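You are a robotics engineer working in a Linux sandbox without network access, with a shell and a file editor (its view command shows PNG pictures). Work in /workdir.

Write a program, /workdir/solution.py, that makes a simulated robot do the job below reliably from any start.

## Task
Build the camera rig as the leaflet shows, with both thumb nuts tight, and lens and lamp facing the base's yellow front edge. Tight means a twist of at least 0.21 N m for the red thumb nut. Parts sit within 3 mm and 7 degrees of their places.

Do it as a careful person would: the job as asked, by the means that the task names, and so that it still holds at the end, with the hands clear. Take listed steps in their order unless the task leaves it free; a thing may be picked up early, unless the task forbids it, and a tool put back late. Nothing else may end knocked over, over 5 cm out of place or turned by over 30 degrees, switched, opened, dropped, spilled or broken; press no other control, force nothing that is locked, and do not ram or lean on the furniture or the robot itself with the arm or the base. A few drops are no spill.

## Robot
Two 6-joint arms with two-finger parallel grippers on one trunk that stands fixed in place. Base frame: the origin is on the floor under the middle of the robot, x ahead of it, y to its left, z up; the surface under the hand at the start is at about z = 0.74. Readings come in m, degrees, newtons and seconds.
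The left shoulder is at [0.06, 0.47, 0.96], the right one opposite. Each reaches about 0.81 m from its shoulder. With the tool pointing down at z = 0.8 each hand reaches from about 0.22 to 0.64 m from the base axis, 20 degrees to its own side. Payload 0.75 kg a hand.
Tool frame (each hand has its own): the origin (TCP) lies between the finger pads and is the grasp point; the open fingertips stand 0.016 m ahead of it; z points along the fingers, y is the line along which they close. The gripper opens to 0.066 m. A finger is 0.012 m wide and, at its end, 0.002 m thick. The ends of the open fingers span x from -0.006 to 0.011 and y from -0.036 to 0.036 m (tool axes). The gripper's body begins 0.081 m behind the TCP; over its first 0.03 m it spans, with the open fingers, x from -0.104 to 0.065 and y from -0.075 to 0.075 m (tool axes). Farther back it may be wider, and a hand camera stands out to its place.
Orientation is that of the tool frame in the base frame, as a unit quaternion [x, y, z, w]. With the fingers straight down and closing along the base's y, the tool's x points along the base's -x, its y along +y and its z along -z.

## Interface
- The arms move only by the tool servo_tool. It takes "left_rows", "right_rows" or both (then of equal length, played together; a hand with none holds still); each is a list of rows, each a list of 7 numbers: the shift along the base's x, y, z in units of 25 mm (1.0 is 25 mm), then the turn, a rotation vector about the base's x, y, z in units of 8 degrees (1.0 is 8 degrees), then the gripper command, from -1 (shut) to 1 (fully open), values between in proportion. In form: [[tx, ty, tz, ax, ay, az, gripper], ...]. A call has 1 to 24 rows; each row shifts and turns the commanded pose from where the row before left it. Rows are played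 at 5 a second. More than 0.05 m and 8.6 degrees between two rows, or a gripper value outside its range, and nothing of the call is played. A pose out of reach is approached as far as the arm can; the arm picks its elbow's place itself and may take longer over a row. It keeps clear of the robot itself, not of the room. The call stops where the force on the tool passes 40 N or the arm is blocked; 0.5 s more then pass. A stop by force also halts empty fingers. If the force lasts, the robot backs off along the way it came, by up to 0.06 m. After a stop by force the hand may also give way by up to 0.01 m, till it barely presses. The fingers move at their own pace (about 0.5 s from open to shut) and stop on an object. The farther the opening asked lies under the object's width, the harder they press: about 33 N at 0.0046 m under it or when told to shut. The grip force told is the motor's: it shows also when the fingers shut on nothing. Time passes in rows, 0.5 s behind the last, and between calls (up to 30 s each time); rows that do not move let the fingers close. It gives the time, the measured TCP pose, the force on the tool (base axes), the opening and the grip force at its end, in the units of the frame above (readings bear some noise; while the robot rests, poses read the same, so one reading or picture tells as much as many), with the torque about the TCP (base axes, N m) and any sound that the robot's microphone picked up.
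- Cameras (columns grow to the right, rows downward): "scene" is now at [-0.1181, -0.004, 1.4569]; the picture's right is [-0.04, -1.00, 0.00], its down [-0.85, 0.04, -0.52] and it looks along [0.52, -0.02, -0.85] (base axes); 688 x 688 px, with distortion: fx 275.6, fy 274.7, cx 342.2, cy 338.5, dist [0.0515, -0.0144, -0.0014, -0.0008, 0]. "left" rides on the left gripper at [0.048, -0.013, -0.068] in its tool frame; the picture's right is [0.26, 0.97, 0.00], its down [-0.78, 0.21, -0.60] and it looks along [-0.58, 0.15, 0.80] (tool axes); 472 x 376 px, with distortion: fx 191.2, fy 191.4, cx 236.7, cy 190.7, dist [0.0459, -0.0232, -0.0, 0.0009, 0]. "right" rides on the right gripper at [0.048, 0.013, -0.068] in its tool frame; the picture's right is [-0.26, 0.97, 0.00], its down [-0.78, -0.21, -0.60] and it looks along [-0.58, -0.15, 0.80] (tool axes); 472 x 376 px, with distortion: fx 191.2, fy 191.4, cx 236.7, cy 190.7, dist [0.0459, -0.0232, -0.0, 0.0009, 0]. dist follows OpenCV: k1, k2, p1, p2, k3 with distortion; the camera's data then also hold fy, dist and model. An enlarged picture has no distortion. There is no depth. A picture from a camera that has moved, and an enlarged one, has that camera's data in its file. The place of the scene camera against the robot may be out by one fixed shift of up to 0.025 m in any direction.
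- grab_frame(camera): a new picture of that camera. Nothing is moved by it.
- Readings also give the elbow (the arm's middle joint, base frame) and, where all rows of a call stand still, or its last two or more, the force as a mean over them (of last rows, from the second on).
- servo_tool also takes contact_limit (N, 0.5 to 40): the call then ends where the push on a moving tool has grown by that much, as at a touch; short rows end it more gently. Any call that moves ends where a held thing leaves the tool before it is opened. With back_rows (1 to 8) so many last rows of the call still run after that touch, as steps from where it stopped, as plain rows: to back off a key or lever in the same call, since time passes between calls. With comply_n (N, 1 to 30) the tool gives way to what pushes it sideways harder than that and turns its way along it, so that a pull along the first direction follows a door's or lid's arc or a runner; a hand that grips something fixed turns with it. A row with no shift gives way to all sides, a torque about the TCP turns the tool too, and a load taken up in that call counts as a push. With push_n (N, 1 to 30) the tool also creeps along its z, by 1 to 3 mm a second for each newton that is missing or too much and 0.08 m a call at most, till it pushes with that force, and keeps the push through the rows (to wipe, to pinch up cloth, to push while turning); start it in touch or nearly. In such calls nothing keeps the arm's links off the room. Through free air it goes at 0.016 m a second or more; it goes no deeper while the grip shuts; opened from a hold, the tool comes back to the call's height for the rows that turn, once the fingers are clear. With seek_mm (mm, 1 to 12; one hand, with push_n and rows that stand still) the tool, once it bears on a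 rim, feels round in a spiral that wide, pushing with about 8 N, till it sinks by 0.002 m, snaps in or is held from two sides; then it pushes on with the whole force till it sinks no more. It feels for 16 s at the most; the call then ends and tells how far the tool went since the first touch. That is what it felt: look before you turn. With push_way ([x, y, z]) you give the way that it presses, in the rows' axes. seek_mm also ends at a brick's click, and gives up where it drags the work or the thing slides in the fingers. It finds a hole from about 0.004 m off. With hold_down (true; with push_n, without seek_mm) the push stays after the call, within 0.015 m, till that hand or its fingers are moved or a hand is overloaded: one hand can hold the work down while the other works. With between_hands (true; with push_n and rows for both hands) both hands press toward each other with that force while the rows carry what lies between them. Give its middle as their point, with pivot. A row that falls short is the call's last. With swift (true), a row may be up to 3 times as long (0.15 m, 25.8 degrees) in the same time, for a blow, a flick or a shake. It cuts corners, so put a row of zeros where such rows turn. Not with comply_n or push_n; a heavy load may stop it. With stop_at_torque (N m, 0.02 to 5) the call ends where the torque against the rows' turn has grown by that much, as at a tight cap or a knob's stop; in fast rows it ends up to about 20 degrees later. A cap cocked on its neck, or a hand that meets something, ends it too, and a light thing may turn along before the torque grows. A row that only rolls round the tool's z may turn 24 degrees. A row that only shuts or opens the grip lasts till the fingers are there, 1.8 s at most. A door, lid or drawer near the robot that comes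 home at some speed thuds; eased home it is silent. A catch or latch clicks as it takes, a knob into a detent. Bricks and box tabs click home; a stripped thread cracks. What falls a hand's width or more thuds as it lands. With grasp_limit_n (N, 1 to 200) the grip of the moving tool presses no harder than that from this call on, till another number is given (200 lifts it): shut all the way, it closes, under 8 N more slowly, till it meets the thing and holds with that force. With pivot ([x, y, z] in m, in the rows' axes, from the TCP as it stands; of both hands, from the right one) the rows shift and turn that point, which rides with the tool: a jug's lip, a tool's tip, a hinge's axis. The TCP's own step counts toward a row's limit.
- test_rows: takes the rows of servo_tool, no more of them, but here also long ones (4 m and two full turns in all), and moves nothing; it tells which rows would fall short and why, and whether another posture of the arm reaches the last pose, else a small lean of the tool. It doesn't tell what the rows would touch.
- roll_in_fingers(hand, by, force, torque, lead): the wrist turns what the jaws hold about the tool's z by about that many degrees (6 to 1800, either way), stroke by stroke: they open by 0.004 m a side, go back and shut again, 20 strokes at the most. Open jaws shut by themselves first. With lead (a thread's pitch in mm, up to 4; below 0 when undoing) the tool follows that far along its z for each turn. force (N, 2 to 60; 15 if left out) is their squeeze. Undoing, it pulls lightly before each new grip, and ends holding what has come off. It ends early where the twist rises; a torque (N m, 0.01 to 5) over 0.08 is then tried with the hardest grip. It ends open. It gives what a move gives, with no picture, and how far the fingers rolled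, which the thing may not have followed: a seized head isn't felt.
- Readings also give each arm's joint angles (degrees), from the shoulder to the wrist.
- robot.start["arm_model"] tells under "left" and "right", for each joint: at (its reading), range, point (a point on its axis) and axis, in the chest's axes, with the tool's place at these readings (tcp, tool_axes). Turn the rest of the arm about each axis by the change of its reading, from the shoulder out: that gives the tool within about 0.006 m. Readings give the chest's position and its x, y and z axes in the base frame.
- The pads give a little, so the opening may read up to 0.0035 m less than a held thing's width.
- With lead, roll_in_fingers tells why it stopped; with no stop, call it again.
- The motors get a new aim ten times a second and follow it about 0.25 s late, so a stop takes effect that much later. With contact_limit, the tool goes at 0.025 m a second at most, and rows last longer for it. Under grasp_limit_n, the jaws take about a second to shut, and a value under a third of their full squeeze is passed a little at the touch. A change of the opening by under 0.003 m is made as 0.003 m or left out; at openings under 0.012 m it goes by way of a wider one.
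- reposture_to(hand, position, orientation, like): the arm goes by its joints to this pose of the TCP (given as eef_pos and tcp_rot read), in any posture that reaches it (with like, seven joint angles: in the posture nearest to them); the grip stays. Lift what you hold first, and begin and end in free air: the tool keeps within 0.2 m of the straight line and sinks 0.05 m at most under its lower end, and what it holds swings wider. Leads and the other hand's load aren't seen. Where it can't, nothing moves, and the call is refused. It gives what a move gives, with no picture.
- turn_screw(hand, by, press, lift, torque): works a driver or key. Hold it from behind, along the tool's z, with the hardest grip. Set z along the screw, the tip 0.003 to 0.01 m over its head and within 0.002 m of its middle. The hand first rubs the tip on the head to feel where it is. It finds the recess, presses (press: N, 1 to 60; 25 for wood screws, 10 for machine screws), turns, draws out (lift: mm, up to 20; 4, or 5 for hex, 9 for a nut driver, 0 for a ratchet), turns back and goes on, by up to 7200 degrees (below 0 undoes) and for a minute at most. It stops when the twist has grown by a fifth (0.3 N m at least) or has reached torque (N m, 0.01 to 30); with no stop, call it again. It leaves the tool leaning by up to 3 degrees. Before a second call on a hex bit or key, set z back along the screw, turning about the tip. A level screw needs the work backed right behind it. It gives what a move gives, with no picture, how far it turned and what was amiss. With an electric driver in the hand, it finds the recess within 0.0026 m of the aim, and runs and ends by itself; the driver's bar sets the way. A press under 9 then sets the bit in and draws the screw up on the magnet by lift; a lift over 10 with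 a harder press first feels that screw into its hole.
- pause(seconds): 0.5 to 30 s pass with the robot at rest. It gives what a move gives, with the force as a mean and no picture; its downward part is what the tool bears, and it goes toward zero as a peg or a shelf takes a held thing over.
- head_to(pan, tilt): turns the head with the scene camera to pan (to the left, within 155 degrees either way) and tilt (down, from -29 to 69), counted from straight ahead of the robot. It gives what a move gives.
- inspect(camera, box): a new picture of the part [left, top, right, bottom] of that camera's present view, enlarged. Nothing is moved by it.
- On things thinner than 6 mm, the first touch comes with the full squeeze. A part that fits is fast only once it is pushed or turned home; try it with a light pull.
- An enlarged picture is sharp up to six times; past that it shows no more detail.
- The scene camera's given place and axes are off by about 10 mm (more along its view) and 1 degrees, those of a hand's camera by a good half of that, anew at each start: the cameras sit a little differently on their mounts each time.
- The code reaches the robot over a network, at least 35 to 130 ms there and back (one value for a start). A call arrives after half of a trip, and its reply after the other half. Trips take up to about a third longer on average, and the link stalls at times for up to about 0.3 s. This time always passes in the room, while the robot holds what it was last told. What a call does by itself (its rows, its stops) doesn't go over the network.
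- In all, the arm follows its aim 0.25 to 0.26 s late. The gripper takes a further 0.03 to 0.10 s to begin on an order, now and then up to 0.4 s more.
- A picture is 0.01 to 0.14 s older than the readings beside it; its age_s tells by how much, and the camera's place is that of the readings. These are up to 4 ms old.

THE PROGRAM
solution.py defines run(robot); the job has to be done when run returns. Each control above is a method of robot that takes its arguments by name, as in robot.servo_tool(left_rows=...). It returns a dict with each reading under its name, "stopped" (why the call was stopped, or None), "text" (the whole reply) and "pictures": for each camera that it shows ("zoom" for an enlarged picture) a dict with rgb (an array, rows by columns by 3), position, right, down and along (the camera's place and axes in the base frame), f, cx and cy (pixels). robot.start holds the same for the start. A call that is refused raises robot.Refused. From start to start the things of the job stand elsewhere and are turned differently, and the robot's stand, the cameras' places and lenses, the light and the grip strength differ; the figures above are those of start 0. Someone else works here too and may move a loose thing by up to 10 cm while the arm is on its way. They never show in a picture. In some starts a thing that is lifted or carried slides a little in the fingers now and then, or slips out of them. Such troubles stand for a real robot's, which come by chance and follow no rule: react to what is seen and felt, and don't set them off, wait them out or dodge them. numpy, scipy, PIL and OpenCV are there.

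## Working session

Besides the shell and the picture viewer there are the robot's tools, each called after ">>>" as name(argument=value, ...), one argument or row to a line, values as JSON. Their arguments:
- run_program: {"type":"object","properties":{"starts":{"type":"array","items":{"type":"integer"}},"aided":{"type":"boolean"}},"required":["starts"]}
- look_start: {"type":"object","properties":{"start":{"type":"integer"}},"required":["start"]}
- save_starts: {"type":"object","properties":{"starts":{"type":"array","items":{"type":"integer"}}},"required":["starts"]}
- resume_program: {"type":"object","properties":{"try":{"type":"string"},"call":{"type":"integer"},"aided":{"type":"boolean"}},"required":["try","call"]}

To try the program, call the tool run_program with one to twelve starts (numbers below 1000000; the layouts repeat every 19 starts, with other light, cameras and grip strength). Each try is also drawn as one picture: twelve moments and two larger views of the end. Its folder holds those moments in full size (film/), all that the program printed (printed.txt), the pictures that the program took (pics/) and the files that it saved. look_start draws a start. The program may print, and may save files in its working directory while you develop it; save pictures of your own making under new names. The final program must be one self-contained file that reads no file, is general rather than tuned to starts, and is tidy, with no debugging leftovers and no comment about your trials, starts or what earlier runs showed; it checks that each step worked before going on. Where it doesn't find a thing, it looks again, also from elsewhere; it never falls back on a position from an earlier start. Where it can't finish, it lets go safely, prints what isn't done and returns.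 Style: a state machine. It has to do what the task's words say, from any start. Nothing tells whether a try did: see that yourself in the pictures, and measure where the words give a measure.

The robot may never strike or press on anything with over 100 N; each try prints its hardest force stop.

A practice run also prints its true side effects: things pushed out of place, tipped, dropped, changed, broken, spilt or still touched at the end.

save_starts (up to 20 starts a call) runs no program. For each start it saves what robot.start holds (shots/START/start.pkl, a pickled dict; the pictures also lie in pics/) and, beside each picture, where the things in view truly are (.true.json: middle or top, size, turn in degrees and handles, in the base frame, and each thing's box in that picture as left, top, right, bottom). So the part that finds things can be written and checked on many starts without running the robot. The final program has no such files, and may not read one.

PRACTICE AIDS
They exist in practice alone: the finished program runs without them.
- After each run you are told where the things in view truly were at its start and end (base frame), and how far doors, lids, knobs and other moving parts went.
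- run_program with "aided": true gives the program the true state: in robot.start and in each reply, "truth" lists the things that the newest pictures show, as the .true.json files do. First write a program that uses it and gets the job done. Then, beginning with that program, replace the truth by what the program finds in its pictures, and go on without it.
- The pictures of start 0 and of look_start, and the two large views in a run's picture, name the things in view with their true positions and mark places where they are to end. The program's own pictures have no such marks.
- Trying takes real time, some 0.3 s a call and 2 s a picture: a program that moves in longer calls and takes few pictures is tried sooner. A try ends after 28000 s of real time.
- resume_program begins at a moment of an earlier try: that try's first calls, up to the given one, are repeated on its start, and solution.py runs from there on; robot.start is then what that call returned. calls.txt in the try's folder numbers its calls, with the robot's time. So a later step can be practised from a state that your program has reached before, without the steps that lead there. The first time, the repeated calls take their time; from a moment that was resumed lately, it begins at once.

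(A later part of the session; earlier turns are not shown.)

```bash
cd /workdir && cat src/30_vision.py
```

```text
# ---------------------------------------------------------------- pictures and edge fitting

def paint_steps():
    """The change of log colour that is sure to show between two paints; shading may hide the rest."""
    f = np.log(PAINT + 15)
    step = f[:, None] - f[None]
    light = step.mean(axis=2, keepdims=True)
    doubt = np.where((np.arange(len(f))[:, None] == METAL) | (np.arange(len(f)) == METAL), 0.75, 0.5)[..., None]
    step = step - light + np.sign(light) * np.maximum(np.abs(light) - doubt, 0)
    step[UNKNOWN] = step[:, UNKNOWN] = 0
    return step * (norm(step) > 0.2)[..., None]


PAINT_STEP = paint_steps()
HUES = {BLUE: (218, 18, 0.4), RED: (358, 14, 0.3), GREEN: (141, 25, 0.25), YELLOW: (52, 9, 0.5), AMBER: (35, 9, 0.55)}


def ramp(x, low, high):
    return np.clip((x - low) / (high - low), 0, 1)


class View:
    """A picture without distortion, and the camera body that took it."""

    def __init__(self, camera, rgb, f, cx, cy):
        self.camera, self.rgb, self.f, self.middle = camera, rgb, f, np.array([cx, cy])
        self.size = np.array(rgb.shape[1::-1])
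        self.image = cv2.GaussianBlur(rgb.astype(np.float32), (0, 0), 0.7)
        self._maps = {}

    def reduced(self, times):
        if times <= 1:
            return self
        if ("reduced", times) not in self._maps:
            w, h = self.size // times
            small = cv2.resize(self.rgb[:h * times, :w * times], (w, h), interpolation=cv2.INTER_AREA)
            self._maps["reduced", times] = View(self.camera, small, self.f / times, *((self.middle + 0.5) / times - 0.5))
        return self._maps["reduced", times]

    def project(self, points):
        T = self.camera.pose
        local = (points - T[:3, 3]) @ T[:3, :3]
        return local[..., :2] / np.maximum(local[..., 2:], 1e-4) * self.f + self.middle, local[..., 2]

    def rays(self, pixels):
        pixels = np.atleast_2d(pixels)
        return unit(np.c_[(pixels - self.middle) / self.f, np.ones(len(pixels))]) @ self.camera.pose[:3, :3].T

    def on_level(self, pixels, z):
        origin, rays = self.camera.pose[:3, 3], self.rays(pixels)
        return origin + rays * ((z - origin[2]) / np.minimum(rays[:, 2], -1e-3))[:, None]

    def holds(self, pixels, margin=0):
        return np.all((pixels >= margin) & (pixels <= self.size - 1 - margin), axis=-1)

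    def likeness(self, paint):
        """For each pixel, from 0 to 1, how much it looks like this paint."""
        if "hsv" not in self._maps:
            self._maps["hsv"] = cv2.split(cv2.cvtColor(self.image, cv2.COLOR_RGB2HSV))
        if paint not in self._maps:
            hue, saturation, value = self._maps["hsv"]
            light = value / max(np.percentile(value[::4, ::4], 85), 130)
            if paint in HUES:
                middle, width, least = HUES[paint]
                like = (ramp(np.abs((hue - middle + 180) % 360 - 180), 1.4 * width, 0.8 * width)
                        * ramp(saturation, least - 0.08, least + 0.08) * ramp(light, 0.15, 0.28))
            elif paint in (BLACK, SLATE):
                like = ramp(light, 0.62, 0.42) * ramp(saturation * light, 0.2, 0.12)
            elif paint == WOOD:
                like = (ramp(np.abs(hue - 36), 28, 18) * ramp(saturation, 0.08, 0.16)
                        * ramp(saturation, 0.62, 0.52) * ramp(light, 0.35, 0.5))
            elif paint == WHITE:
                like = ramp(saturation, 0.22, 0.12) * ramp(light, 0.45, 0.9)
            elif paint == LEDS:
                like = ramp(light, 0.35, 0.55)
            else:
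                like = (1 - self.likeness(WOOD)) * ramp(saturation, 0.38, 0.28) * ramp(light, 0.3, 0.5)
            self._maps[paint] = like.astype(np.float32)
        return self._maps[paint]

    def ridges(self):
        """Eight maps of edge strength, one for each direction of the edge's normal."""
        if "ridges" not in self._maps:
            logs = np.log(self.image + 15)
            gx, gy = (cv2.Sobel(logs, cv2.CV_32F, *order, scale=0.125) for order in ((1, 0), (0, 1)))
            xx, xy, yy = dot(gx, gx), dot(gx, gy), dot(gy, gy)
            maps = []
            for a in np.arange(8) * np.pi / 4:
                energy = np.maximum((xx - yy) * np.float32(np.cos(a)) + xy * np.float32(2 * np.sin(a)) - 0.3 * (xx + yy), 0)
                maps.append(cv2.GaussianBlur(energy / (energy + 0.003), (0, 0), 0.7))
            self._maps["ridges"] = np.array(maps)
        return self._maps["ridges"]


class Outline:
    """Points on those edges of some bodies that a view should show."""

    def __init__(self, view, bodies, scene, spacing=6.0, most=400):
        origin = view.camera.pose[:3, 3]
        rows = np.concatenate([self._edge_points(view, body, index, spacing, most) for index, body in enumerate(bodies)])
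        to = rows[:, 9:12] - origin
        far, behind, _ = cast(scene, origin, unit(to))
        seen = far > norm(to) - 2.5 * MM
        rows, behind = rows[seen], behind[seen]
        self.view, self.bodies = view, bodies
        self.points, self.paint, self.owner = rows[:, :3], rows[:, 12].astype(int), rows[:, 13].astype(int)
        self.rim, self.source = rows[:, 14] > 0, rows[:, 15:]
        self.behind = np.where(self.rim, behind, self.paint)
        self.pixels, self.depth = view.project(self.points)
        along = unit(view.project(self.points + rows[:, 3:6] * 1e-4)[0] - self.pixels)
        self.normals = along[:, ::-1] * [1, -1]
        outward = view.project(self.points + rows[:, 6:9] * 1e-4)[0] - self.pixels
        self.normals[dot(self.normals, outward) < 0] *= -1

    @staticmethod
    def _edge_points(view, body, index, spacing, most):
        T = body.pose
        eye = carry(inv(T), view.camera.pose[:3, 3])
        edges = body.shape.edges
        sight = eye - edges[:, :3]
        front, other = dot(sight, edges[:, 6:9]) > 0, dot(sight, edges[:, 9:12]) > 0
        sharp = dot(edges[:, 6:9], edges[:, 9:12]) < 0.87
        rim = (front != other) & (edges[:, 14] == 0)
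        chosen = np.flatnonzero(rim | (front & other & sharp))
        along = edges[chosen, 3:6] - edges[chosen, :3]
        sight = sight[chosen] - along / 2
        ends = np.r_[0, np.cumsum(norm(np.cross(along, unit(sight))) * view.f / np.maximum(norm(sight), 0.04))]
        marks = np.arange(spacing / 2, ends[-1], spacing)
        k = np.searchsorted(ends, marks) - 1
        share = (marks - ends[k]) / (ends[k + 1] - ends[k])
        points = edges[chosen[k], :3] + along[k] * share[:, None]
        pixels, depth = view.project(carry(T, points))
        keep = np.flatnonzero(view.holds(pixels, 3) & (depth > 0.02))
        if len(keep) > most:
            keep = keep[np.linspace(0, len(keep) - 1, most).astype(int)]
        k, points, share = k[keep], points[keep], share[keep]
        rows, rim, along = edges[chosen[k]], rim[chosen[k]], unit(along[k])
        between = rows[:, 6:9] + rows[:, 9:12]
        outward = unit(np.cross(along, eye - points))
        outward = np.where(rim[:, None], outward * np.sign(dot(outward, between))[:, None], unit(between))
        core = points - rows[:, 12:13] * between / (1 + dot(rows[:, 6:9], rows[:, 9:12]))[:, None]
        R = T[:3, :3].T
        return np.c_[carry(T, core + rows[:, 12:13] * outward), along @ R, outward @ R,
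                     carry(T, points + 0.5 * MM * outward), rows[:, 13], np.full(len(k), index), rim, chosen[k], share]

    def match(self, reach, keep=4):
        """Looks along each point's normal for the picture's best edges: their offsets and their worth."""
        count = len(self.points)
        self.step = PAINT_STEP[self.behind, self.paint]
        self.offsets, self.worth = np.zeros((count, keep)), np.zeros((count, keep))
        if count == 0:
            return self
        s = np.arange(-reach - 3, reach + 4)
        along = self.normals[:, ::-1] * [1, -1]
        line = self.pixels[:, None] + s[:, None] * self.normals[:, None]
        strips = [cv2.remap(self.view.image, (line + side * along[:, None]).astype(np.float32), None,
                            cv2.INTER_LINEAR, borderMode=cv2.BORDER_REPLICATE) for side in (-2.0, 0.0, 2.0)]
        profile = sum(strips) / 3
        slope = (profile[:, 3:-1] - profile[:, 1:-3]) / 2
        skew = (strips[2] - strips[0])[:, 2:-2] / 4
        strength = norm(slope)
        middle = strength[:, 1:-1]
        peak = (middle >= strength[:, :-2]) & (middle > strength[:, 2:])
        level = (profile[:, 1:-5] + profile[:, 5:-1]) / 2 + 15
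        change = slope[:, 1:-1] / level
        contrast = np.maximum(norm(change) - norm(skew[:, 1:-1] / level), 0)
        expected = norm(self.step)[:, None]
        worth = peak * contrast ** 2 / (contrast ** 2 + (0.035 + 0.05 * expected) ** 2)
        worth *= np.where(expected > 0, ramp(dot(unit(change), unit(self.step)[:, None]), -0.35, 0.35), 1)
        best = np.argsort(-worth * np.exp(-0.5 * (s[3:-3] / reach) ** 2), axis=1)[:, :keep]
        before, top, after = (np.take_along_axis(strength, best + k, axis=1) for k in range(3))
        fine = np.clip((after - before) / (2 * (2 * top - before - after) + 1e-6), -0.5, 0.5)
        self.offsets, self.worth = best - reach + fine, np.take_along_axis(worth, best, axis=1)
        return self

    def jacobian(self, free):
        """How far each point moves along its normal, in pixels, as the free bodies shift and turn."""
        view = self.view
        facing = np.c_[self.normals, -dot(self.normals, self.pixels - view.middle) / view.f]
        pull = (facing * (view.f / self.depth)[:, None]) @ view.camera.pose[:3, :3].T
        J = np.zeros((len(pull), 6 * len(free)))
        for k, body in enumerate(free):
            sign = np.array([body in b.lineage() for b in self.bodies], float)[self.owner] - (body in view.camera.lineage())
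            if sign.any():
                R = np.eye(3) if body.parent is None else body.parent.pose[:3, :3]
                J[:, 6 * k:6 * k + 6] = np.c_[pull @ R, np.cross(self.points - body.pose[:3, 3], pull) @ R] * sign[:, None]
        return J

    def agreement(self, width=1.3):
        """For each point, from 0 to 1, how well the picture has an edge there."""
        width = np.hypot(width, 0.25 * MM * self.view.f / self.depth)[:, None]
        return (self.worth * np.exp(-0.5 * (self.offsets / width) ** 2)).max(axis=1, initial=0)

    def support(self, body):
        """The share of a body's edges that the picture bears out, and their weighted number."""
        mine = self.owner == self.bodies.index(body)
        weight = np.where(norm(self.step) > 0, 1.0, np.where(self.rim & (self.paint != self.behind), 0.6, 0.2))[mine]
        return weight @ self.agreement()[mine] / (weight.sum() + 1e-6), weight.sum()


class Prior:
    """Where a body is expected in its parent's frame, and by how much (mm, degrees) that may be out."""

    def __init__(self, body, shift=0.0, turn=0.0, at=None, covariance=None):
        self.body, self.at = body, body.local.copy() if at is None else at
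        spread = np.r_[np.broadcast_to(shift, 3) * MM, np.broadcast_to(turn, 3) * DEG]
        self.weight = np.linalg.inv(np.diag(spread ** 2) if covariance is None else covariance)


class Fit:
    """Moves the priors' bodies till their edges and those of the other shown bodies lie on the pictures' edges.

    A shot is (view, bodies to fit, all bodies in the way); a stage is (reduction of the pictures, reach of the search in pixels).
    """

    def __init__(self, shots, priors, stages=((2, 8), (1, 6), (1, 3)), most=400):
        self.free = [prior.body for prior in priors]
        weight = np.zeros((6 * len(priors),) * 2)
        for k, prior in enumerate(priors):
            weight[6 * k:6 * k + 6, 6 * k:6 * k + 6] = prior.weight
        for reduction, reach in stages:
            outlines = [Outline(view.reduced(reduction), bodies, scene, 5.0, most).match(reach) for view, bodies, scene in shots]
            astray = np.concatenate([difference(prior.body.local, prior.at) for prior in priors])
            move = self._solve(outlines, weight, astray, reach)
            for body, d in zip(self.free, move.reshape(-1, 6)):
                body.local = nudged(body.local, d)
        self.outlines = outlines
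        for outline in outlines:
            outline.offsets = outline.offsets - (outline.jacobian(self.free) @ move)[:, None]

    def _solve(self, outlines, weight, astray, reach):
        J = np.concatenate([o.jacobian(self.free) for o in outlines])
        offsets = np.concatenate([o.offsets for o in outlines])
        worth = np.concatenate([o.worth for o in outlines])
        scale = np.concatenate([o.view.f / o.depth for o in outlines]) * MM
        trust = 1 / (1.2 ** 2 + (0.5 * scale) ** 2)
        move = np.zeros(len(astray))
        for width in np.geomspace(0.6 * reach, max(0.2 * reach, 0.8), 9):
            miss = offsets - (J @ move)[:, None]
            share = worth * np.exp(-0.5 * miss ** 2 / (width ** 2 + (0.15 * scale[:, None]) ** 2))
            share *= trust[:, None] / (share.sum(axis=1, keepdims=True) + 0.25)
            self.information = J.T @ (J * share.sum(axis=1)[:, None]) + weight
            move = move + np.linalg.solve(self.information, J.T @ (share * miss).sum(axis=1) - weight @ (astray + move))
        return move

    def support(self, body):
        """The share of a body's edges that the pictures bear out, and their weighted number."""
        found = np.array([o.support(body) for o in self.outlines if body in o.bodies]).reshape(-1, 2)
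        return found[:, 0] @ found[:, 1] / (found[:, 1].sum() + 1e-6), found[:, 1].sum()

    def agreement(self):
        return np.concatenate([[0]] + [o.agreement() for o in self.outlines]).mean()

    def covariance(self, body):
        k = 6 * self.free.index(body)
        return np.linalg.inv(self.information)[k:k + 6, k:k + 6]


def slide_scores(outline, reach, roll=0.0):
    """How well an outline, rolled about its middle, suits the picture at each shift within reach."""
    view = outline.view
    turn = rot_z(roll)[:2, :2]
    middle = outline.pixels.mean(axis=0)
    pixels, normals = (outline.pixels - middle) @ turn.T + middle, outline.normals @ turn.T

    def windows(key, maps):
        if ("windows", key, reach) not in view._maps:
            padded = np.pad(maps, [(0, 0)] * (maps.ndim - 2) + [(reach, reach)] * 2)
            view._maps["windows", key, reach] = sliding_window_view(padded, (2 * reach + 1,) * 2, axis=(-2, -1))
        return view._maps["windows", key, reach]

    def spots(at):
        return tuple(np.clip(np.round(at), 0, view.size - 1).astype(int).T[::-1])

    clear = outline.rim & (outline.paint != outline.behind)
    weight = np.where(clear, 1, 0.35).astype(np.float32)
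    direction = np.round(np.arctan2(normals[:, 1], normals[:, 0]) * 8 / np.pi).astype(int) % 8
    scores = np.tensordot(weight, windows("ridges", view.ridges())[(direction,) + spots(pixels)], 1)
    for paint in np.unique(outline.paint[clear]):
        k = clear & (outline.paint == paint)
        like = windows(paint, view.likeness(paint))
        inside = like[spots(pixels[k] - 1.5 * normals[k])]
        scores += 0.7 * (inside * (1 - like[spots(pixels[k] + 1.5 * normals[k])])).sum(axis=0)
    return scores / (weight.sum() + 0.7 * clear.sum() + 2)


def best_slide(outline, reach, rolls=(0.0,)):
    """The best score, with its shift in pixels and its roll; near shifts are slightly preferred."""
    if len(outline.points) < 6:
        return 0.0, np.zeros(2), 0.0
    s = np.arange(-reach, reach + 1)
    favour = 1 - 0.1 * (s[:, None] ** 2 + s ** 2) / reach ** 2
    found = []
    for roll in rolls:
        scores = slide_scores(outline, reach, roll) * favour
        y, x = np.unravel_index(scores.argmax(), scores.shape)
        found.append((scores[y, x], np.array([s[x], s[y]], float), roll))
    return max(found, key=lambda f: f[0])


def aim_camera(view, bodies, scene, mover, reach, reduction=2):
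    """Turns mover, which carries the view's camera, about that camera till the bodies lie on their pictures."""
    small = view.reduced(reduction)
    outline = Outline(small, bodies, scene, 4.0, 250 // len(bodies) + 30)
    score, shift, roll = best_slide(outline, int(reach * small.f) + 2, np.array([0, -0.4, 0.4]) * reach)
    if score > 0:
        middle, eye = outline.pixels.mean(axis=0), view.camera.pose[:3, 3]
        wanted, seen = small.rays(middle)[0], small.rays(middle + shift)[0]
        R = rot_exp(-roll * wanted) @ turn_onto(seen, wanted)
        mover.put(pose(eye - R @ eye, R) @ mover.pose, mover.parent)
    return score
```

```bash
cd /workdir && cat src/40_arms.py src/45_cameras.py
```

```text
# ---------------------------------------------------------------- arms

UPPER_ARM, FOREARM, WRIST = np.array([0.06, 0, 0.3]), 0.3, 0.2
JOINT_LOW = np.array([-170, -95, 27, -165, 12, -170]) * DEG
JOINT_HIGH = np.array([170, 67, 165, 165, 122, 170]) * DEG
WIDEST = 0.066
PAD = np.array([2.5, 0, 11]) * MM


def finger_shapes(side):
    """A finger's pointed end and its root; side is 1 or -1 along the tool's y."""
    def level(z, back, front, inner, outer):
        outline = np.array([[front, outer], [back, outer], [back, inner], [front, inner]]) * [1, side]
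        return z, outline[::side]
    end = Piece([level(-33.4, -18.1, 18.2, 4.3, 22.9), level(15.5, -1.6, 8.7, 0, 0.6)], BLACK)
    root = Piece([level(-66, -19, 26, 7, 25), level(-58, -22, 29, 6.5, 25), level(-48, -21, 27, 5, 25),
                  level(-33, -18.5, 19, 3.8, 23.5)], BLACK)
    return Shape(end), Shape(root, block((32, 19, 16), (2, 16 * side, -82), BLACK))


FINGERS = {side: finger_shapes(side) for side in (-1, 1)}
PALM = Shape(block((48, 150, 30), (2, 0, -111), BLACK), block((64, 56, 110), (-4, 0, -222), BLACK),
             block((54, 48, 52), (-78, 0, -143), BLACK), block((30, 30, 25), (-42, 0, -135), BLACK),
             block((24, 30, 12), (36, 0, -90), BLACK))
HAND_CAMERA = Shape(block((18, 18, 20), (0, 0, -18), BLACK))
LINK = Shape(block((56, 60, 330), (0, 0, -15), BLACK))


def forward(q):
    """The tool's pose, from the shoulder, at these joint angles (one set, or a stack of them)."""
    q = np.moveaxis(np.asarray(q), -1, 0)
    upper = rot_z(q[0]) @ rot_y(q[1])
    fore = upper @ rot_y(q[2])
    R = fore @ rot_z(q[3]) @ rot_y(q[4]) @ rot_z(q[5])
    return pose(upper @ UPPER_ARM + FOREARM * fore[..., 2] + WRIST * R[..., 2], R)


def backward(T):
    """The joint angles for a pose from the shoulder; out of reach, the arm is stretched toward it."""
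    R = T[..., :3, :3]
    x, y, z = np.moveaxis(T[..., :3, 3] - WRIST * R[..., 2], -1, 0)
    upper, crook, out = norm(UPPER_ARM), np.arctan2(UPPER_ARM[0], UPPER_ARM[2]), np.hypot(x, y)
    bend = np.arccos(np.clip((out ** 2 + z ** 2 - upper ** 2 - FOREARM ** 2) / (2 * upper * FOREARM), -1, 1))
    pan = np.arctan2(y, x)
    lean = np.arctan2(out, z) - np.arctan2(FOREARM * np.sin(bend), upper + FOREARM * np.cos(bend)) - crook
    M = np.swapaxes(rot_z(pan) @ rot_y(lean + bend + crook), -1, -2) @ R
    return np.stack([pan, lean, bend + crook, np.arctan2(M[..., 1, 2], M[..., 0, 2]),
                     np.arccos(np.clip(M[..., 2, 2], -1, 1)), np.arctan2(M[..., 2, 1], -M[..., 2, 0])], axis=-1)


def jacobian(q):
    """How the tool shifts and turns with each joint."""
    T, moved = forward(q), forward(q + 1e-5 * np.eye(6))
    return np.c_[moved[:, :3, 3] - T[:3, 3], rot_log(moved[:, :3, :3] @ T[:3, :3].T)].T / 1e-5


def leeway(q):
    """How far the joint that is nearest to the end of its useful range is from it."""
    return np.minimum(q - JOINT_LOW, JOINT_HIGH - q).min(axis=-1)


def camera_pose(picture):
    u, _, v = np.linalg.svd(np.c_[picture["right"], picture["down"], picture["along"]])
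    return pose(picture["position"], u @ v)


class Lost(Exception):
    """A check has failed; the job goes back to looking."""


class Arm:
    """One arm: it allows for the play of its joints and learns by sight where its hand truly is.

    q is what the motors read and aim is what they are told. error holds the joints' offsets, the
    shoulder's shift against the table, and a small rest that holds only near the present posture.
    """

    LOCAL_DOUBT = np.r_[[1.0 * MM] * 3, [0.3 * DEG] * 3]

    def __init__(self, robot, side):
        self.robot, self.side = robot, side
        self.shoulder = np.array(robot.start["arm_model"][side]["point"][1]) + robot.start["chest position"]
        self.hand = Body("hand", PALM)
        self.fingers = [Body("finger", FINGERS[s][0], parent=self.hand) for s in (-1, 1)]
        self.camera = Body(side, HAND_CAMERA, parent=self.hand)
        self.links = [Body("link", LINK), Body("link", LINK)]
        roots = [Body("root", FINGERS[s][1], parent=finger) for s, finger in zip((-1, 1), self.fingers)]
        self.bodies = [self.hand, self.camera] + self.fingers + roots + self.links
        self.error = np.zeros(15)
        self.doubt = np.diag(np.r_[np.array([1.2, 0.6, 0.6, 2, 1.5, 2.5]) * DEG, 0.02, 0.02, 0.003, self.LOCAL_DOUBT] ** 2)
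        self.lag = np.c_[np.zeros(6), [0.3, 0.5, 0.45, 0.1, 0.08, 0.2], [0, 1.8, 1.5, 0, 1.5, 0]] * DEG
        self.lag_doubt = np.tile(np.diag([0.1, 0.12, 1.5]) ** 2 * DEG ** 2, (6, 1, 1))
        self.q, self.opening, self.held = None, WIDEST, None
        self.read(robot.start)
        self.aim, self.aim_known = self.q.copy(), False
        self.mount = inv(shifted(forward(self.q), self.shoulder)) @ camera_pose(robot.start["pictures"][side])
        self.camera.local = self.mount

    # What is known of the arm

    def read(self, reply):
        self.angles = list(reply[self.side + "_joint angles"])
        q = np.delete(self.angles, 2) * DEG
        q *= [-1, 1, 1, -1, 1, -1] if self.side == "left" else 1
        if self.q is not None:
            keep = np.r_[np.ones(9), np.full(6, np.exp(-norm(q - self.q) / 0.8))]
            self.error *= keep
            self.doubt = self.doubt * np.outer(keep, keep) + np.diag((1 - keep ** 2) * np.r_[np.zeros(9), self.LOCAL_DOUBT] ** 2)
        self.q, self.width = q, reply[self.side + "_width"]
        for side, finger in zip((-1, 1), self.fingers):
            finger.local = pose((0, side * self.width / 2, 0))
        R = Rotation.from_quat(reply[self.side + "_tcp_rot"]).as_matrix()
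        self.read_pose(pose(reply[self.side + "_eef_pos"], R), 0.03 * DEG)

    def read_pose(self, T, doubt):
        """Sharpens the joint angles, which may be out by doubt, with a reading of the tool's pose."""
        scale = np.r_[[0.1 * MM] * 3, [0.04 * DEG] * 3]
        J = jacobian(self.q) / scale[:, None]
        miss = difference(shifted(T, -self.shoulder), forward(self.q)) / scale
        self.q = self.q + np.linalg.solve(J.T @ J + np.eye(6) / doubt ** 2, J.T @ miss)
        self.place_bodies()

    def place_bodies(self):
        self.hand.local = self.pose_at(self.q)
        q, shoulder = self.q + self.error[:6], self.shoulder + self.error[6:9]
        upper = rot_z(q[0]) @ rot_y(q[1])
        self.links[0].local = pose(shoulder, upper)
        self.links[1].local = pose(shoulder + upper @ UPPER_ARM, upper @ rot_y(q[2]))

    def pose_at(self, q):
        """Where the hand truly is when the motors read q."""
        T = forward(q + self.error[:6])
        return pose(T[..., :3, 3] + self.shoulder + self.error[6:9] + self.error[9:12], rot_exp(self.error[12:]) @ T[..., :3, :3])

    def joints_for(self, T):
        p = T[..., :3, 3] - self.shoulder - self.error[6:9] - self.error[9:12]
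        return backward(pose(p, rot_exp(-self.error[12:]) @ T[..., :3, :3])) - self.error[:6]

    def prior(self):
        self.doubt[9:, 9:] += np.diag((0.3 * self.LOCAL_DOUBT) ** 2)
        J = self._effect()
        return Prior(self.hand, covariance=J @ self.doubt @ J.T)

    def learn(self, covariance):
        """Takes in the pose that a fit has given the hand."""
        J, seen = self._effect(), self.hand.local
        before = J @ self.doubt @ J.T
        gain = self.doubt @ J.T @ np.linalg.inv(before)
        self.doubt = self.doubt - gain @ (before - covariance) @ gain.T
        for _ in range(3):
            self.error = self.error + gain @ difference(seen, self.pose_at(self.q))
        self.place_bodies()

    def _effect(self):
        return np.c_[jacobian(self.q + self.error[:6]), np.eye(6, 3), np.eye(6)]

    # Moving

    def drive(self, path, touching=False, **options):
        """Plays joint angles, one set for each row. A joint that has next to no way to go keeps its aim."""
        steps = np.diff(np.vstack([self.q, path]), axis=0)
        moving = np.abs(path - self.q).max(axis=0) > 0.04 * DEG
        causes = np.array([self._lag_causes(q, step) for q, step in zip(path, steps)])
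        aims = np.where(moving, path + dot(causes, self.lag), self.aim)
        if len(path) > 1:
            aims = np.vstack([np.where(moving, aims[0] - steps[0], self.aim), aims])
        self.play(np.vstack([aims, aims[-1]]), **options)
        self.lag_doubt[:, 0, 0] += (0.04 * DEG) ** 2 + (0.002 * norm(steps.sum(axis=0))) ** 2
        if not touching:
            spread = dot(self.lag_doubt, causes[-1][:, None])
            gain = spread * (moving / (dot(spread, causes[-1]) + (0.08 * DEG) ** 2))[:, None]
            self.lag += gain * (self.aim - self.q - dot(causes[-1], self.lag))[:, None]
            self.lag[:, 1] = np.clip(self.lag[:, 1], 0.03 * DEG, 1.5 * DEG)
            self.lag_doubt -= gain[:, :, None] * spread[:, None]

    @staticmethod
    def _lag_causes(q, step):
        """A joint rests behind its aim by a drift, by its play against the way it went, and by the hand's weight."""
        J = jacobian(q)
        lever = J[2] + np.cross(J[3:].T, forward(q)[:3, :3] @ [-0.02, 0, -0.11])[:, 2]
        return np.c_[np.ones(6), np.sign(step), lever]

    def play(self, aims, **options):
        poses = forward(np.vstack([self.aim, aims]))
        rows = []
        for before, after in zip(poses, poses[1:]):
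            step = difference(after, before)
            count = int(max(norm(step[:3]) / 0.048, norm(step[3:]) / (8.4 * DEG))) + 1
            rows += [np.r_[step[:3] / 0.025 / count, step[3:] / (8 * DEG) / count, self.opening / 0.033 - 1].tolist()] * count
        for first in range(0, len(rows), 24):
            reply = self.robot.servo_tool(**{self.side + "_rows": rows[first:first + 24]}, **options)
            self.read(reply)
            if reply["stopped"]:
                self.forget_aim()
                raise Lost(f"the {self.side} arm was stopped: {reply['stopped']}")
        self.aim = aims[-1].copy()

    def forget_aim(self):
        """After a call that has moved the aim by itself."""
        self.aim, self.aim_known = self.q + dot(self._lag_causes(self.q, np.zeros(6)), self.lag), False
        self.lag_doubt[:, 0, 0] += (0.6 * DEG) ** 2

    def regain_aim(self):
        """Sets the aim outright, to the present posture; the hand must be in free air."""
        T = shifted(forward(self.q), self.shoulder)
        aim = self.q.copy()
        self.read(self.robot.reposture_to(hand=self.side, position=T[:3, 3].tolist(), like=self.angles,
                                          orientation=Rotation.from_matrix(T[:3, :3]).as_quat().tolist()))
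        self.aim, self.aim_known = aim, True
        self.lag[:, 0] = 0

    def swing(self, way):
        """Goes through these joint angles at a brisk pace, easing in and out."""
        way = np.vstack([self.q, way])
        poses = forward(way)
        steps = np.array([difference(b, a) for a, b in zip(poses, poses[1:])])
        rows = np.max([norm(steps[:, :3]) / 0.03, norm(steps[:, 3:]) / (6 * DEG), np.abs(np.diff(way, axis=0)).max(axis=1) / (7 * DEG)], axis=0)
        clock = np.r_[0, np.cumsum(rows + 1e-6)]
        count = int(clock[-1]) + 3
        speed = np.minimum(np.minimum(np.arange(1, count + 1), np.arange(count, 0, -1) - 0.5), 2.5)
        marks = clock[-1] * np.cumsum(speed) / speed.sum()
        self.drive(np.array([np.interp(marks, clock, joint) for joint in way.T]).T)

    def slide(self, goal, pace=0.012, **options):
        """Takes the hand along a straight line, by pace metres a row."""
        start = self.hand.pose
        step = difference(goal, start)
        count = int(max(norm(step[:3]), 0.15 * norm(step[3:])) / pace) + 1
        path = self.joints_for(np.array([nudged(start, step * (k + 1) / count) for k in range(count)]))
        if leeway(path).min() < -9 * DEG or np.abs(np.diff(np.vstack([self.q, path]), axis=0)).max() > 40 * DEG:
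            raise Lost(f"the {self.side} arm cannot reach there")
        self.drive(path, **options)

    def miss(self, goal, point):
        """How far a point of the hand's frame has to shift, and the hand to turn, to be at the goal."""
        return np.r_[carry(goal, point) - carry(self.hand.pose, point), difference(goal, self.hand.pose)[3:]]

    def settle(self, goal, point, tolerance, tries=4):
        """Brings the hand to the goal. The last bit is left to the wrist, whose steps are the finest."""
        for _ in range(tries):
            miss = self.miss(goal, point) / tolerance
            if np.abs(miss).max() < 1:
                return
            J = jacobian(self.q + self.error[:6])[:, 3:]
            J[:3] += np.cross(J[3:].T, self.hand.pose[:3, :3] @ point).T
            J /= tolerance[:, None]
            turn = np.linalg.lstsq(J, miss, rcond=None)[0]
            if np.abs(miss - J @ turn).max() < 0.8:
                self.drive((self.q + np.r_[0, 0, 0, turn])[None])
            else:
                self.slide(goal)

    def tow(self, goals):
        """Pulls a heavy thing through these poses of the hand, leading by as much as the arm trails."""
        path, lead = self.joints_for(goals), self.aim - self.q
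        for first in range(1, len(path), 3):
            stretch = path[first:first + 3]
            self.play(stretch + lead)
            lead = lead + 0.7 * (stretch[-1] - self.q)
        for _ in range(3):
            if norm(self.hand.pose[:3, 3] - goals[-1, :3, 3]) > 4 * MM:
                self.play(np.tile(path[-1] + lead, (2, 1)))
                lead = lead + 0.7 * (path[-1] - self.q)

    def relax(self):
        """Aims at where the hand is, so that it presses on nothing."""
        self.play(np.tile(self.q + dot(self._lag_causes(self.q, np.zeros(6)), self.lag), (2, 1)))

    def set_fingers(self, opening, **options):
        self.opening = min(opening, WIDEST)
        self.play(np.tile(self.aim, (3, 1)), **options)


# ---------------------------------------------------------------- looking

class Cameras:
    """Takes pictures and hands them on as views without distortion."""

    def __init__(self, robot, arms):
        self.robot, self.arms = robot, arms
        self.head = Body("scene")
        self.lenses = {name: {k: v for k, v in picture.items() if k != "rgb"} for name, picture in robot.start["pictures"].items()}
        self.maps = {}
        for name, picture in robot.start["pictures"].items():
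            lens = np.array([[picture["f"], 0, picture["cx"]], [0, picture.get("fy", picture["f"]), picture["cy"]], [0, 0, 1]])
            plain = np.array([[picture["f"], 0, picture["cx"]], [0, picture["f"], picture["cy"]], [0, 0, 1]])
            dist = np.array(picture.get("dist", np.zeros(5)), float)
            self.maps[name] = cv2.initUndistortRectifyMap(lens, dist, None, plain, picture["rgb"].shape[1::-1], cv2.CV_32FC2)[0]

    def aim_head(self):
        self.robot.head_to(pan=0, tilt=54)
        self.head.local = camera_pose(self.robot.grab_frame(camera="scene")["pictures"]["scene"])

    def whole(self, camera):
        picture = self.robot.grab_frame(camera=camera.name)["pictures"][camera.name]
        rgb = cv2.remap(picture["rgb"], self.maps[camera.name], None, cv2.INTER_CUBIC, borderMode=cv2.BORDER_REPLICATE)
        return self._view(camera, picture, rgb)

    def close_up(self, camera, points):
        """An enlarged view that holds these points as far as the camera does."""
        lens, bent = self.lenses[camera.name], self.maps[camera.name]
        size = np.array(bent.shape[1::-1])
        local = carry(inv(camera.pose), points)
        pixels = local[:, :2] / np.maximum(local[:, 2:], 0.01) * lens["f"] + [lens["cx"], lens["cy"]]
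        x, y = np.clip(pixels, 0, size - 1).astype(int).T
        low, high = bent[y, x].min(axis=0), bent[y, x].max(axis=0)
        half = size / 2 * np.clip(((high - low) / size).max(), 1 / 6, 1)
        middle = np.clip((low + high) / 2, half, size - half)
        box = np.r_[middle - half, middle + half].round().astype(int).tolist()
        picture = self.robot.inspect(camera=camera.name, box=box)["pictures"]["zoom"]
        return self._view(camera, picture, picture["rgb"])

    def _view(self, camera, picture, rgb):
        if camera.name in self.arms:
            arm = self.arms[camera.name]
            arm.read_pose(camera_pose(picture) @ inv(arm.mount), 0.06 * DEG)
        return View(camera, rgb, picture["f"], picture["cx"], picture["cy"])

    def calibrate(self, arm):
        """Finds where the hand's camera sits against the fingers, from their outlines at three openings."""
        backdrop = Body("backdrop", Shape(block((4000, 4000, 10), (0, 0, 250), GREY)), parent=arm.hand)
        shots, scenes = [], []
        for opening in (0.018, 0.042, WIDEST):
            arm.set_fingers(opening)
            fingers = [Body("finger", FINGERS[s][0], pose((0, s * arm.width / 2, 0)), arm.hand) for s in (-1, 1)]
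            roots = [Body("root", FINGERS[s][1], parent=finger) for s, finger in zip((-1, 1), fingers)]
            shots.append((self.whole(arm.camera), fingers, fingers + roots + [backdrop]))
        prior, found = Prior(arm.camera, 5, 0.4, arm.mount), []
        for start in itertools.product((-7 * MM, 0, 7 * MM), repeat=3):
            arm.camera.local = shifted(arm.mount, start)
            fit = Fit(shots, [prior], ((4, 5), (2, 4)), 40)
            found.append((fit.agreement(), arm.camera.local))
        arm.camera.local = max(found, key=lambda f: f[0])[1]
        return Fit(shots, [prior], ((2, 4), (1, 4), (1, 3))).agreement()
```

```bash
cd /workdir && cat src/50_bench.py src/60_sight.py
```

```text
# ---------------------------------------------------------------- the table and the things on it

class Part(Body):
    """A thing of the job. It is to end at seat, in its carrier's frame, going the last depth mm inside a fit."""

    def __init__(self, kind, carrier=None, seat=(0, 0, 0), depth=0):
        super().__init__(kind.name, kind.shape)
        self.kind, self.carrier, self.seat, self.depth = kind, carrier, pose(np.array(seat) * MM), depth * MM
        self.found, self.seated = False, False
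        self.rest, self.rivals = np.eye(4), []

    @property
    def home(self):
        return self.carrier.pose @ self.seat

    def seat_on(self, base):
        return self.seat if self.carrier is base else self.carrier.seat_on(base) @ self.seat

    def lay(self, T):
        """Notes that it lies loose like this: on a level floor, it keeps this height and this lean."""
        self.put(T)
        self.rest = T

    def prior(self, slack=1.0):
        if self.seated:
            home = nudged(self.seat, np.r_[0, 0, 0, 0, 0, difference(self.local, self.seat)[5] * self.kind.round])
            return Prior(self, 0.5 * slack, 0.7 * slack, home)
        if self.parent is not None:
            return Prior(self, np.array([1.5, 0.5, 1.5]) * slack, np.array([1, 3, 1]) * slack)
        turn = difference(self.local, self.rest)[5]
        level = pose(np.r_[self.local[:2, 3], self.rest[2, 3]], rot_z(turn) @ self.rest[:3, :3])
        if not self.kind.large:
            return Prior(self, np.array([2, 2, 0.5]) * slack, np.array([0.6, 0.6, 2]) * slack, level)
        return Prior(self, (1.5 * slack, 1.5 * slack, 0.2), (0.05, 0.05, 0.7 * slack), level)


def level_of(floor):
    return floor.pose[2, 3] + floor.shape.high[2]


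class Chart:
    """A map of the table from the scene camera: how far each place is from its edge and from tall things."""

    CORNER, CELL, SIZE = np.array([0.15, -0.85]), 0.004, (200, 370)

    def __init__(self, view, known=None):
        cells = np.dstack(np.meshgrid(*map(np.arange, self.SIZE), indexing="ij"))
        pixels = view.project(np.dstack([self.CORNER + cells * self.CELL, np.full(self.SIZE, TABLE_Z)]))[0].astype(np.float32)
        wood = self._opened(cv2.remap(view.likeness(WOOD), pixels, None, cv2.INTER_LINEAR) > 0.4, 5)
        _, labels, stats, _ = cv2.connectedComponentsWithStats(wood)
        largest = (labels == 1 + stats[1:, cv2.CC_STAT_AREA].argmax()).astype(np.uint8)
        top = cv2.fillConvexPoly(np.zeros_like(wood), cv2.convexHull(cv2.findNonZero(self._opened(largest, 11))), 1)
        tall = np.zeros_like(wood)
        if known:
            hidden = cast(known, view.camera.pose[:3, 3], view.rays(pixels.reshape(-1, 2)))[2].reshape(self.SIZE) >= 0
            tall = self._opened((top > largest) & ~hidden, 17)
        self.from_edge = cv2.distanceTransform(np.pad(top, 1), cv2.DIST_L2, 5)[1:-1, 1:-1] * self.CELL
        self.from_tall = (cv2.distanceTransform(1 - tall, cv2.DIST_L2, 5) - cv2.distanceTransform(tall, cv2.DIST_L2, 5)) * self.CELL

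    @staticmethod
    def _opened(mask, size):
        return cv2.morphologyEx(mask.astype(np.uint8), cv2.MORPH_OPEN, np.ones((size, size), np.uint8))

    def at(self, grid, points):
        cells = np.round((points[..., :2] - self.CORNER) / self.CELL).astype(int)
        return grid[tuple(np.moveaxis(np.clip(cells, 0, np.array(self.SIZE) - 1), -1, 0))]

    def free(self, points):
        return np.minimum(self.at(self.from_edge, points), self.at(self.from_tall, points))


class Bench:
    """The model of the table: the base, the trays and the parts, in the order of the leaflet."""

    def __init__(self, arms):
        self.arms, self.chart = arms, None
        self.table = Body("table", Shape(block((1400, 3000, 30), (800, 0, -30), WOOD)), pose(TABLE_Z * UP))
        self.base, self.trays = Part(BASE), [Part(TRAY), Part(TRAY)]
        battery = Part(BATTERY, self.base, (0, -34, 20), 10)
        self.posts = [Part(POST, self.base, (x, y, z - 22), 22) for x, y, z in POST_HOLES]
        self.bar = Part(BAR, self.base, (0, 30, 93), 24)
        self.nuts = [Part(NUT, post, (0, 0, 99), 10) for post in self.posts]
        lamp, cradle, mic = (Part(kind, self.bar, (at[0], 0, 2), 12) for kind, at in zip((LAMP, CRADLE, MIC), BAR_HOLES))
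        self.parts = [battery, *self.posts, self.bar, *self.nuts, lamp, cradle, mic,
                      Part(FILTER, lamp, (0, -7.7, 24.7), 43), Part(CAMERA, cradle, (0, 0, 28), 10),
                      Part(WINDSCREEN, mic, (0, 0, 52.5), 26.5)]

    @property
    def things(self):
        return [part for part in [self.base] + self.trays + self.parts if part.found]

    @property
    def scene(self):
        return [self.table] + self.things + [body for arm in self.arms.values() for body in arm.bodies]

    @property
    def floors(self):
        return [self.table] + [part for part in self.trays + [self.base] if part.found]

    def floor_under(self, points):
        """The surface under each point, as an index into floors."""
        which = np.zeros(len(points), int)
        for index, floor in enumerate(self.floors[1:], 1):
            local = carry(inv(floor.pose), points)
            which[np.all(np.abs(local[:, :2]) < floor.shape.high[:2], axis=1)] = index
        return which

    def overlaps(self, part):
        """Whether the part's core lies inside another thing."""
        core = carry(part.pose, part.shape.centre + 0.5 * (part.kind.skin - part.shape.centre))
        return any(other.shape.distance(carry(inv(other.pose), core)).min() < -2 * MM for other in self.things
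                   if other is not part and norm(other.centre - part.centre) < other.shape.radius + part.shape.radius)


class Search:
    """Looks for one part in pictures of the scene camera, in every way in which it may stand or lie."""

    def __init__(self, bench, part, views):
        part.found = False
        self.bench, self.part, self.kind, self.views = bench, part, part.kind, views
        self.scene = bench.scene
        self.strange = {view: self._strangeness(view) for view in views}

    def _strangeness(self, view):
        """For each pixel, how little it looks like the floor that the model has there; zero on known things."""
        small, eye = view.reduced(4), view.camera.pose[:3, 3]
        rays = small.rays(np.dstack(np.meshgrid(*map(np.arange, small.size))).reshape(-1, 2))
        far, _, which = cast(self.scene, eye, rays)
        met = eye + rays * np.minimum(far, 9)[:, None]
        logs, strange = np.log(small.image + 15).reshape(-1, 3), np.zeros(len(rays), np.float32)
        for floor in self.bench.floors:
            here = (which == self.scene.index(floor)) & (met[:, 2] > level_of(floor) - MM) & (self.bench.chart.free(met) > 0.006)
            if here.any():
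                change = logs[here] - np.median(logs[here], axis=0)
                light = change.mean(axis=1, keepdims=True)
                strange[here] = np.maximum(ramp(norm(change - light), 0.08, 0.16), ramp(np.abs(light[:, 0] + 0.05), 0.15, 0.3))
        return cv2.resize(strange.reshape(small.size[::-1]), tuple(view.size))

    def _view_of(self, point):
        return min(self.views, key=lambda view: np.abs(view.project(point)[0] / view.size - 0.5).max())

    def _spots(self):
        """The places at which the part's paints show, the clearest first."""
        radius = self.kind.shape.radius
        grid = np.mgrid[0.2:0.85:0.008, -0.75:0.6:0.008, 0:1].reshape(3, -1).T + (TABLE_Z + 0.03) * UP
        shown = np.zeros(len(grid))
        for view in self.views:
            paints = {self.kind.paint, BLACK} if self.kind.paint in (WHITE, METAL) else {self.kind.paint}
            shows = self.strange[view] * np.max([view.likeness(paint) for paint in paints], axis=0)
            shows = cv2.resize(shows, None, fx=0.25, fy=0.25, interpolation=cv2.INTER_AREA)
            shows = cv2.GaussianBlur(shows, (0, 0), 0.1 * radius * view.f, borderType=cv2.BORDER_CONSTANT)
            pixels = view.project(grid)[0]
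            seen = view.holds(pixels, 2)
            shown[seen] = np.maximum(shown[seen], shows[tuple((pixels[seen] / 4).astype(int).T[::-1])])
        for _ in range(40):
            if shown.max() > 0.04:
                spot = grid[shown.argmax()]
                shown[norm(grid - spot) < 0.7 * radius] = 0
                yield spot

    def _guesses(self, spot):
        """Slides the part's outline over the picture round a spot; the best places come first."""
        bench, part, kind, guesses = self.bench, self.part, self.kind, []
        view = self._view_of(spot).reduced(2)
        pixel, depth = view.project(spot)
        reach = int(min(0.8 * kind.shape.radius, 0.08) * view.f / depth) + 3
        for index in np.unique(bench.floor_under(spot + circle(0.06, 8) @ np.eye(2, 3))) if not kind.large else [0]:
            floor = bench.floors[index]
            stances = [(np.eye(4), 2 * np.pi / kind.turns)] if kind.large else [rest[:2] for rest in kind.rests]
            if floor in bench.trays and kind.sunk:
                stances = stances + [(pose(-kind.sunk * UP), 2 * np.pi / kind.turns)]
            for rest, repeat in stances:
                height = level_of(floor) + carry(rest, kind.shape.centre)[2]
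                for yaw in np.linspace(0, repeat, int(repeat / min(0.35, 0.022 / kind.shape.radius)) + 1, endpoint=False):
                    part.put(pose(R=rot_z(yaw)) @ rest)
                    part.put(shifted(part.pose, view.on_level(pixel, height)[0] - part.centre))
                    score, shift, _ = best_slide(Outline(view, [part], [part, floor], 3.0, 70), reach)
                    part.put(shifted(part.pose, view.on_level(pixel + shift, height)[0] - part.centre))
                    if bench.floor_under(part.centre[None])[0] == index:
                        guesses.append((score, part.pose, 1 + 0.1 * (rest[2, 2] > 0.99) + 0.15 * (rest[2, 3] < -MM)))
        return sorted(guesses, key=lambda guess: -guess[0] * guess[2])

    def worth(self):
        """How well the part, where it is now, explains the picture: by its edges, and by its paints."""
        part, view, scene = self.part, self._view_of(self.part.centre), self.scene + [self.part]
        edges, _ = Outline(view, [part], scene, 2.5).match(3).support(part)
        corners = view.project(carry(part.pose, part.shape.corners))[0]
        pixels = np.dstack(np.meshgrid(*np.linspace(corners.min(axis=0) - 8, corners.max(axis=0) + 8, 48).T)).reshape(-1, 2)
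        pixels = pixels[view.holds(pixels)]
        _, paints, which = cast(scene, view.camera.pose[:3, 3], view.rays(pixels))
        x, y = np.round(pixels).astype(int).T
        mine, strange = which == len(self.scene), self.strange[view][y, x]
        trust = 0.7 if self.kind.paint in (METAL, WHITE) else 0.4
        shares = [(view.likeness(paint)[y, x] * np.maximum(strange, trust))[mine & (paints == paint)] for paint in np.unique(paints[mine])]
        inside = sum(share.mean() * len(share) ** 0.5 for share in shares) / (sum(len(share) ** 0.5 for share in shares) + 1)
        spilt = (view.likeness(self.kind.paint)[y, x] * strange)[~mine].sum() / (mine.sum() + 1)
        return edges * (inside - 0.5 * spilt)

    def refine(self):
        part, view = self.part, self._view_of(self.part.centre)
        prior = Prior(part, (10, 10, 15 if self.kind.large else 1), (1, 1, 10))
        Fit([(view, [part], self.scene + [part])], [prior], ((2, 4), (1, 3), (1, 3)), 200)
        return self.worth()

    def run(self):
        """Lays the part at the place that suits the pictures best, and notes other places that nearly do."""
        part, results = self.part, [(0.0, self.part.pose)]
        for spot in self._spots():
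            tried = 0
            for _, T, favour in self._guesses(spot):
                part.put(T)
                if tried < 8 and not self.bench.overlaps(part):
                    tried += 1
                    worth = favour * self.refine()
                    level = pose(np.r_[part.pose[:2, 3], T[2, 3]], rot_z(difference(part.pose, T)[5]) @ T[:3, :3])
                    results.append((worth, part.pose if self.kind.large else level))
            results.sort(key=lambda result: -result[0])
            if results[0][0] > 0.42:
                break
        self.results = results
        part.found, part.rivals = results[0][0] > 0.2, []
        part.lay(results[0][1])
        for worth, T in results[1:]:
            if worth > 0.75 * results[0][0] and all(self.kind.apart(T, other) > 5 * MM for other in [part.pose] + part.rivals):
                part.rivals.append(T)
        return results[0][0]


class Sight:
    """Keeps the model in step with what the cameras show."""

    def __init__(self, cameras, bench):
        self.cameras, self.bench = cameras, bench

    def tiles(self):
        return [self.cameras.close_up(self.cameras.head, np.array([[x, y + side, TABLE_Z + 0.02] for x in (0.22, 0.75) for side in (-0.24, 0.24)]))
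                for y in (0.34, -0.03, -0.4)]

    def survey(self):
        """Finds the base and the trays, sets the scene camera right by them, and finds the parts."""
        bench, whole, tiles = self.bench, self.cameras.whole(self.cameras.head), self.tiles()
        large = [bench.base] + bench.trays
        bench.chart = Chart(whole)
        for part in large:
            Search(bench, part, [whole]).run()
            part.rest = pose(TABLE_Z * UP, rot_z(np.arctan2(part.pose[1, 0], part.pose[0, 0])))
        priors = [Prior(whole.camera, (2, 2, 20), (1, 1, 0.1))] + [part.prior(15) for part in large]
        Fit([(view, large, bench.scene) for view in tiles], priors, ((2, 4), (1, 4), (1, 3)))
        bench.chart = Chart(whole, large)
        for part in sorted(bench.parts, key=lambda part: (BLUE, GREEN, RED, AMBER, YELLOW, BLACK, WHITE, METAL).index(part.kind.paint)):
            Search(bench, part, tiles).run()

    def in_view(self, view):
        """The things near a hand's camera that it has before it."""
        things = []
        for thing in self.bench.things:
            pixels, depth = view.project(carry(thing.pose, thing.kind.skin[::7]))
            if np.mean(view.holds(pixels) & (depth > 0.02) & (depth < (0.5 if thing.kind.large else 0.3))) > 0.1:
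                things.append(thing)
        return things

    def look(self, arm, part=None, slack=1.0, goal=None):
        """Fits the hand and the things before it to its camera's pictures; part is looked at closely, and so is its goal."""
        views = [self.cameras.whole(arm.camera)]
        if part is not None and not part.kind.large:
            poses = [part.pose] if goal is None else [part.pose, goal]
            points = np.concatenate([carry(T, part.shape.corners) for T in poses])
            views.append(self.cameras.close_up(arm.camera, points.mean(axis=0) + 1.2 * (points - points.mean(axis=0))))
        return self.register(arm, views, part, slack)

    def register(self, arm, views, part=None, slack=1.0):
        scene, things = self.bench.scene, self.in_view(views[0])
        priors = [arm.prior()] + [thing.prior(slack if thing is part else 1) for thing in things]
        doubt = np.sqrt(np.linalg.inv(priors[0].weight).diagonal())
        reach = 3 * (norm(doubt[3:]) + norm(doubt[:3]) / 0.2) / 1.7
        if reach > 5 * DEG:
            aim_camera(views[0], [thing for thing in things if thing is not arm.held], scene, arm.hand, reach)
            Fit([(views[0], things, scene)], priors[:1], ((4, 4), (2, 6), (2, 4)), 120)
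        Fit([(views[0], things, scene)], priors, ((4, 5),) * (slack > 3) + ((2, 4), (1, 4)), 150)
        shots = [(view, self.in_view(view), scene) for view in views]
        fit = Fit([shot for shot in shots if shot[1]], priors, ((1, 6), (1, 4), (1, 3)), 250)
        arm.learn(fit.covariance(arm.hand))
        return fit
```

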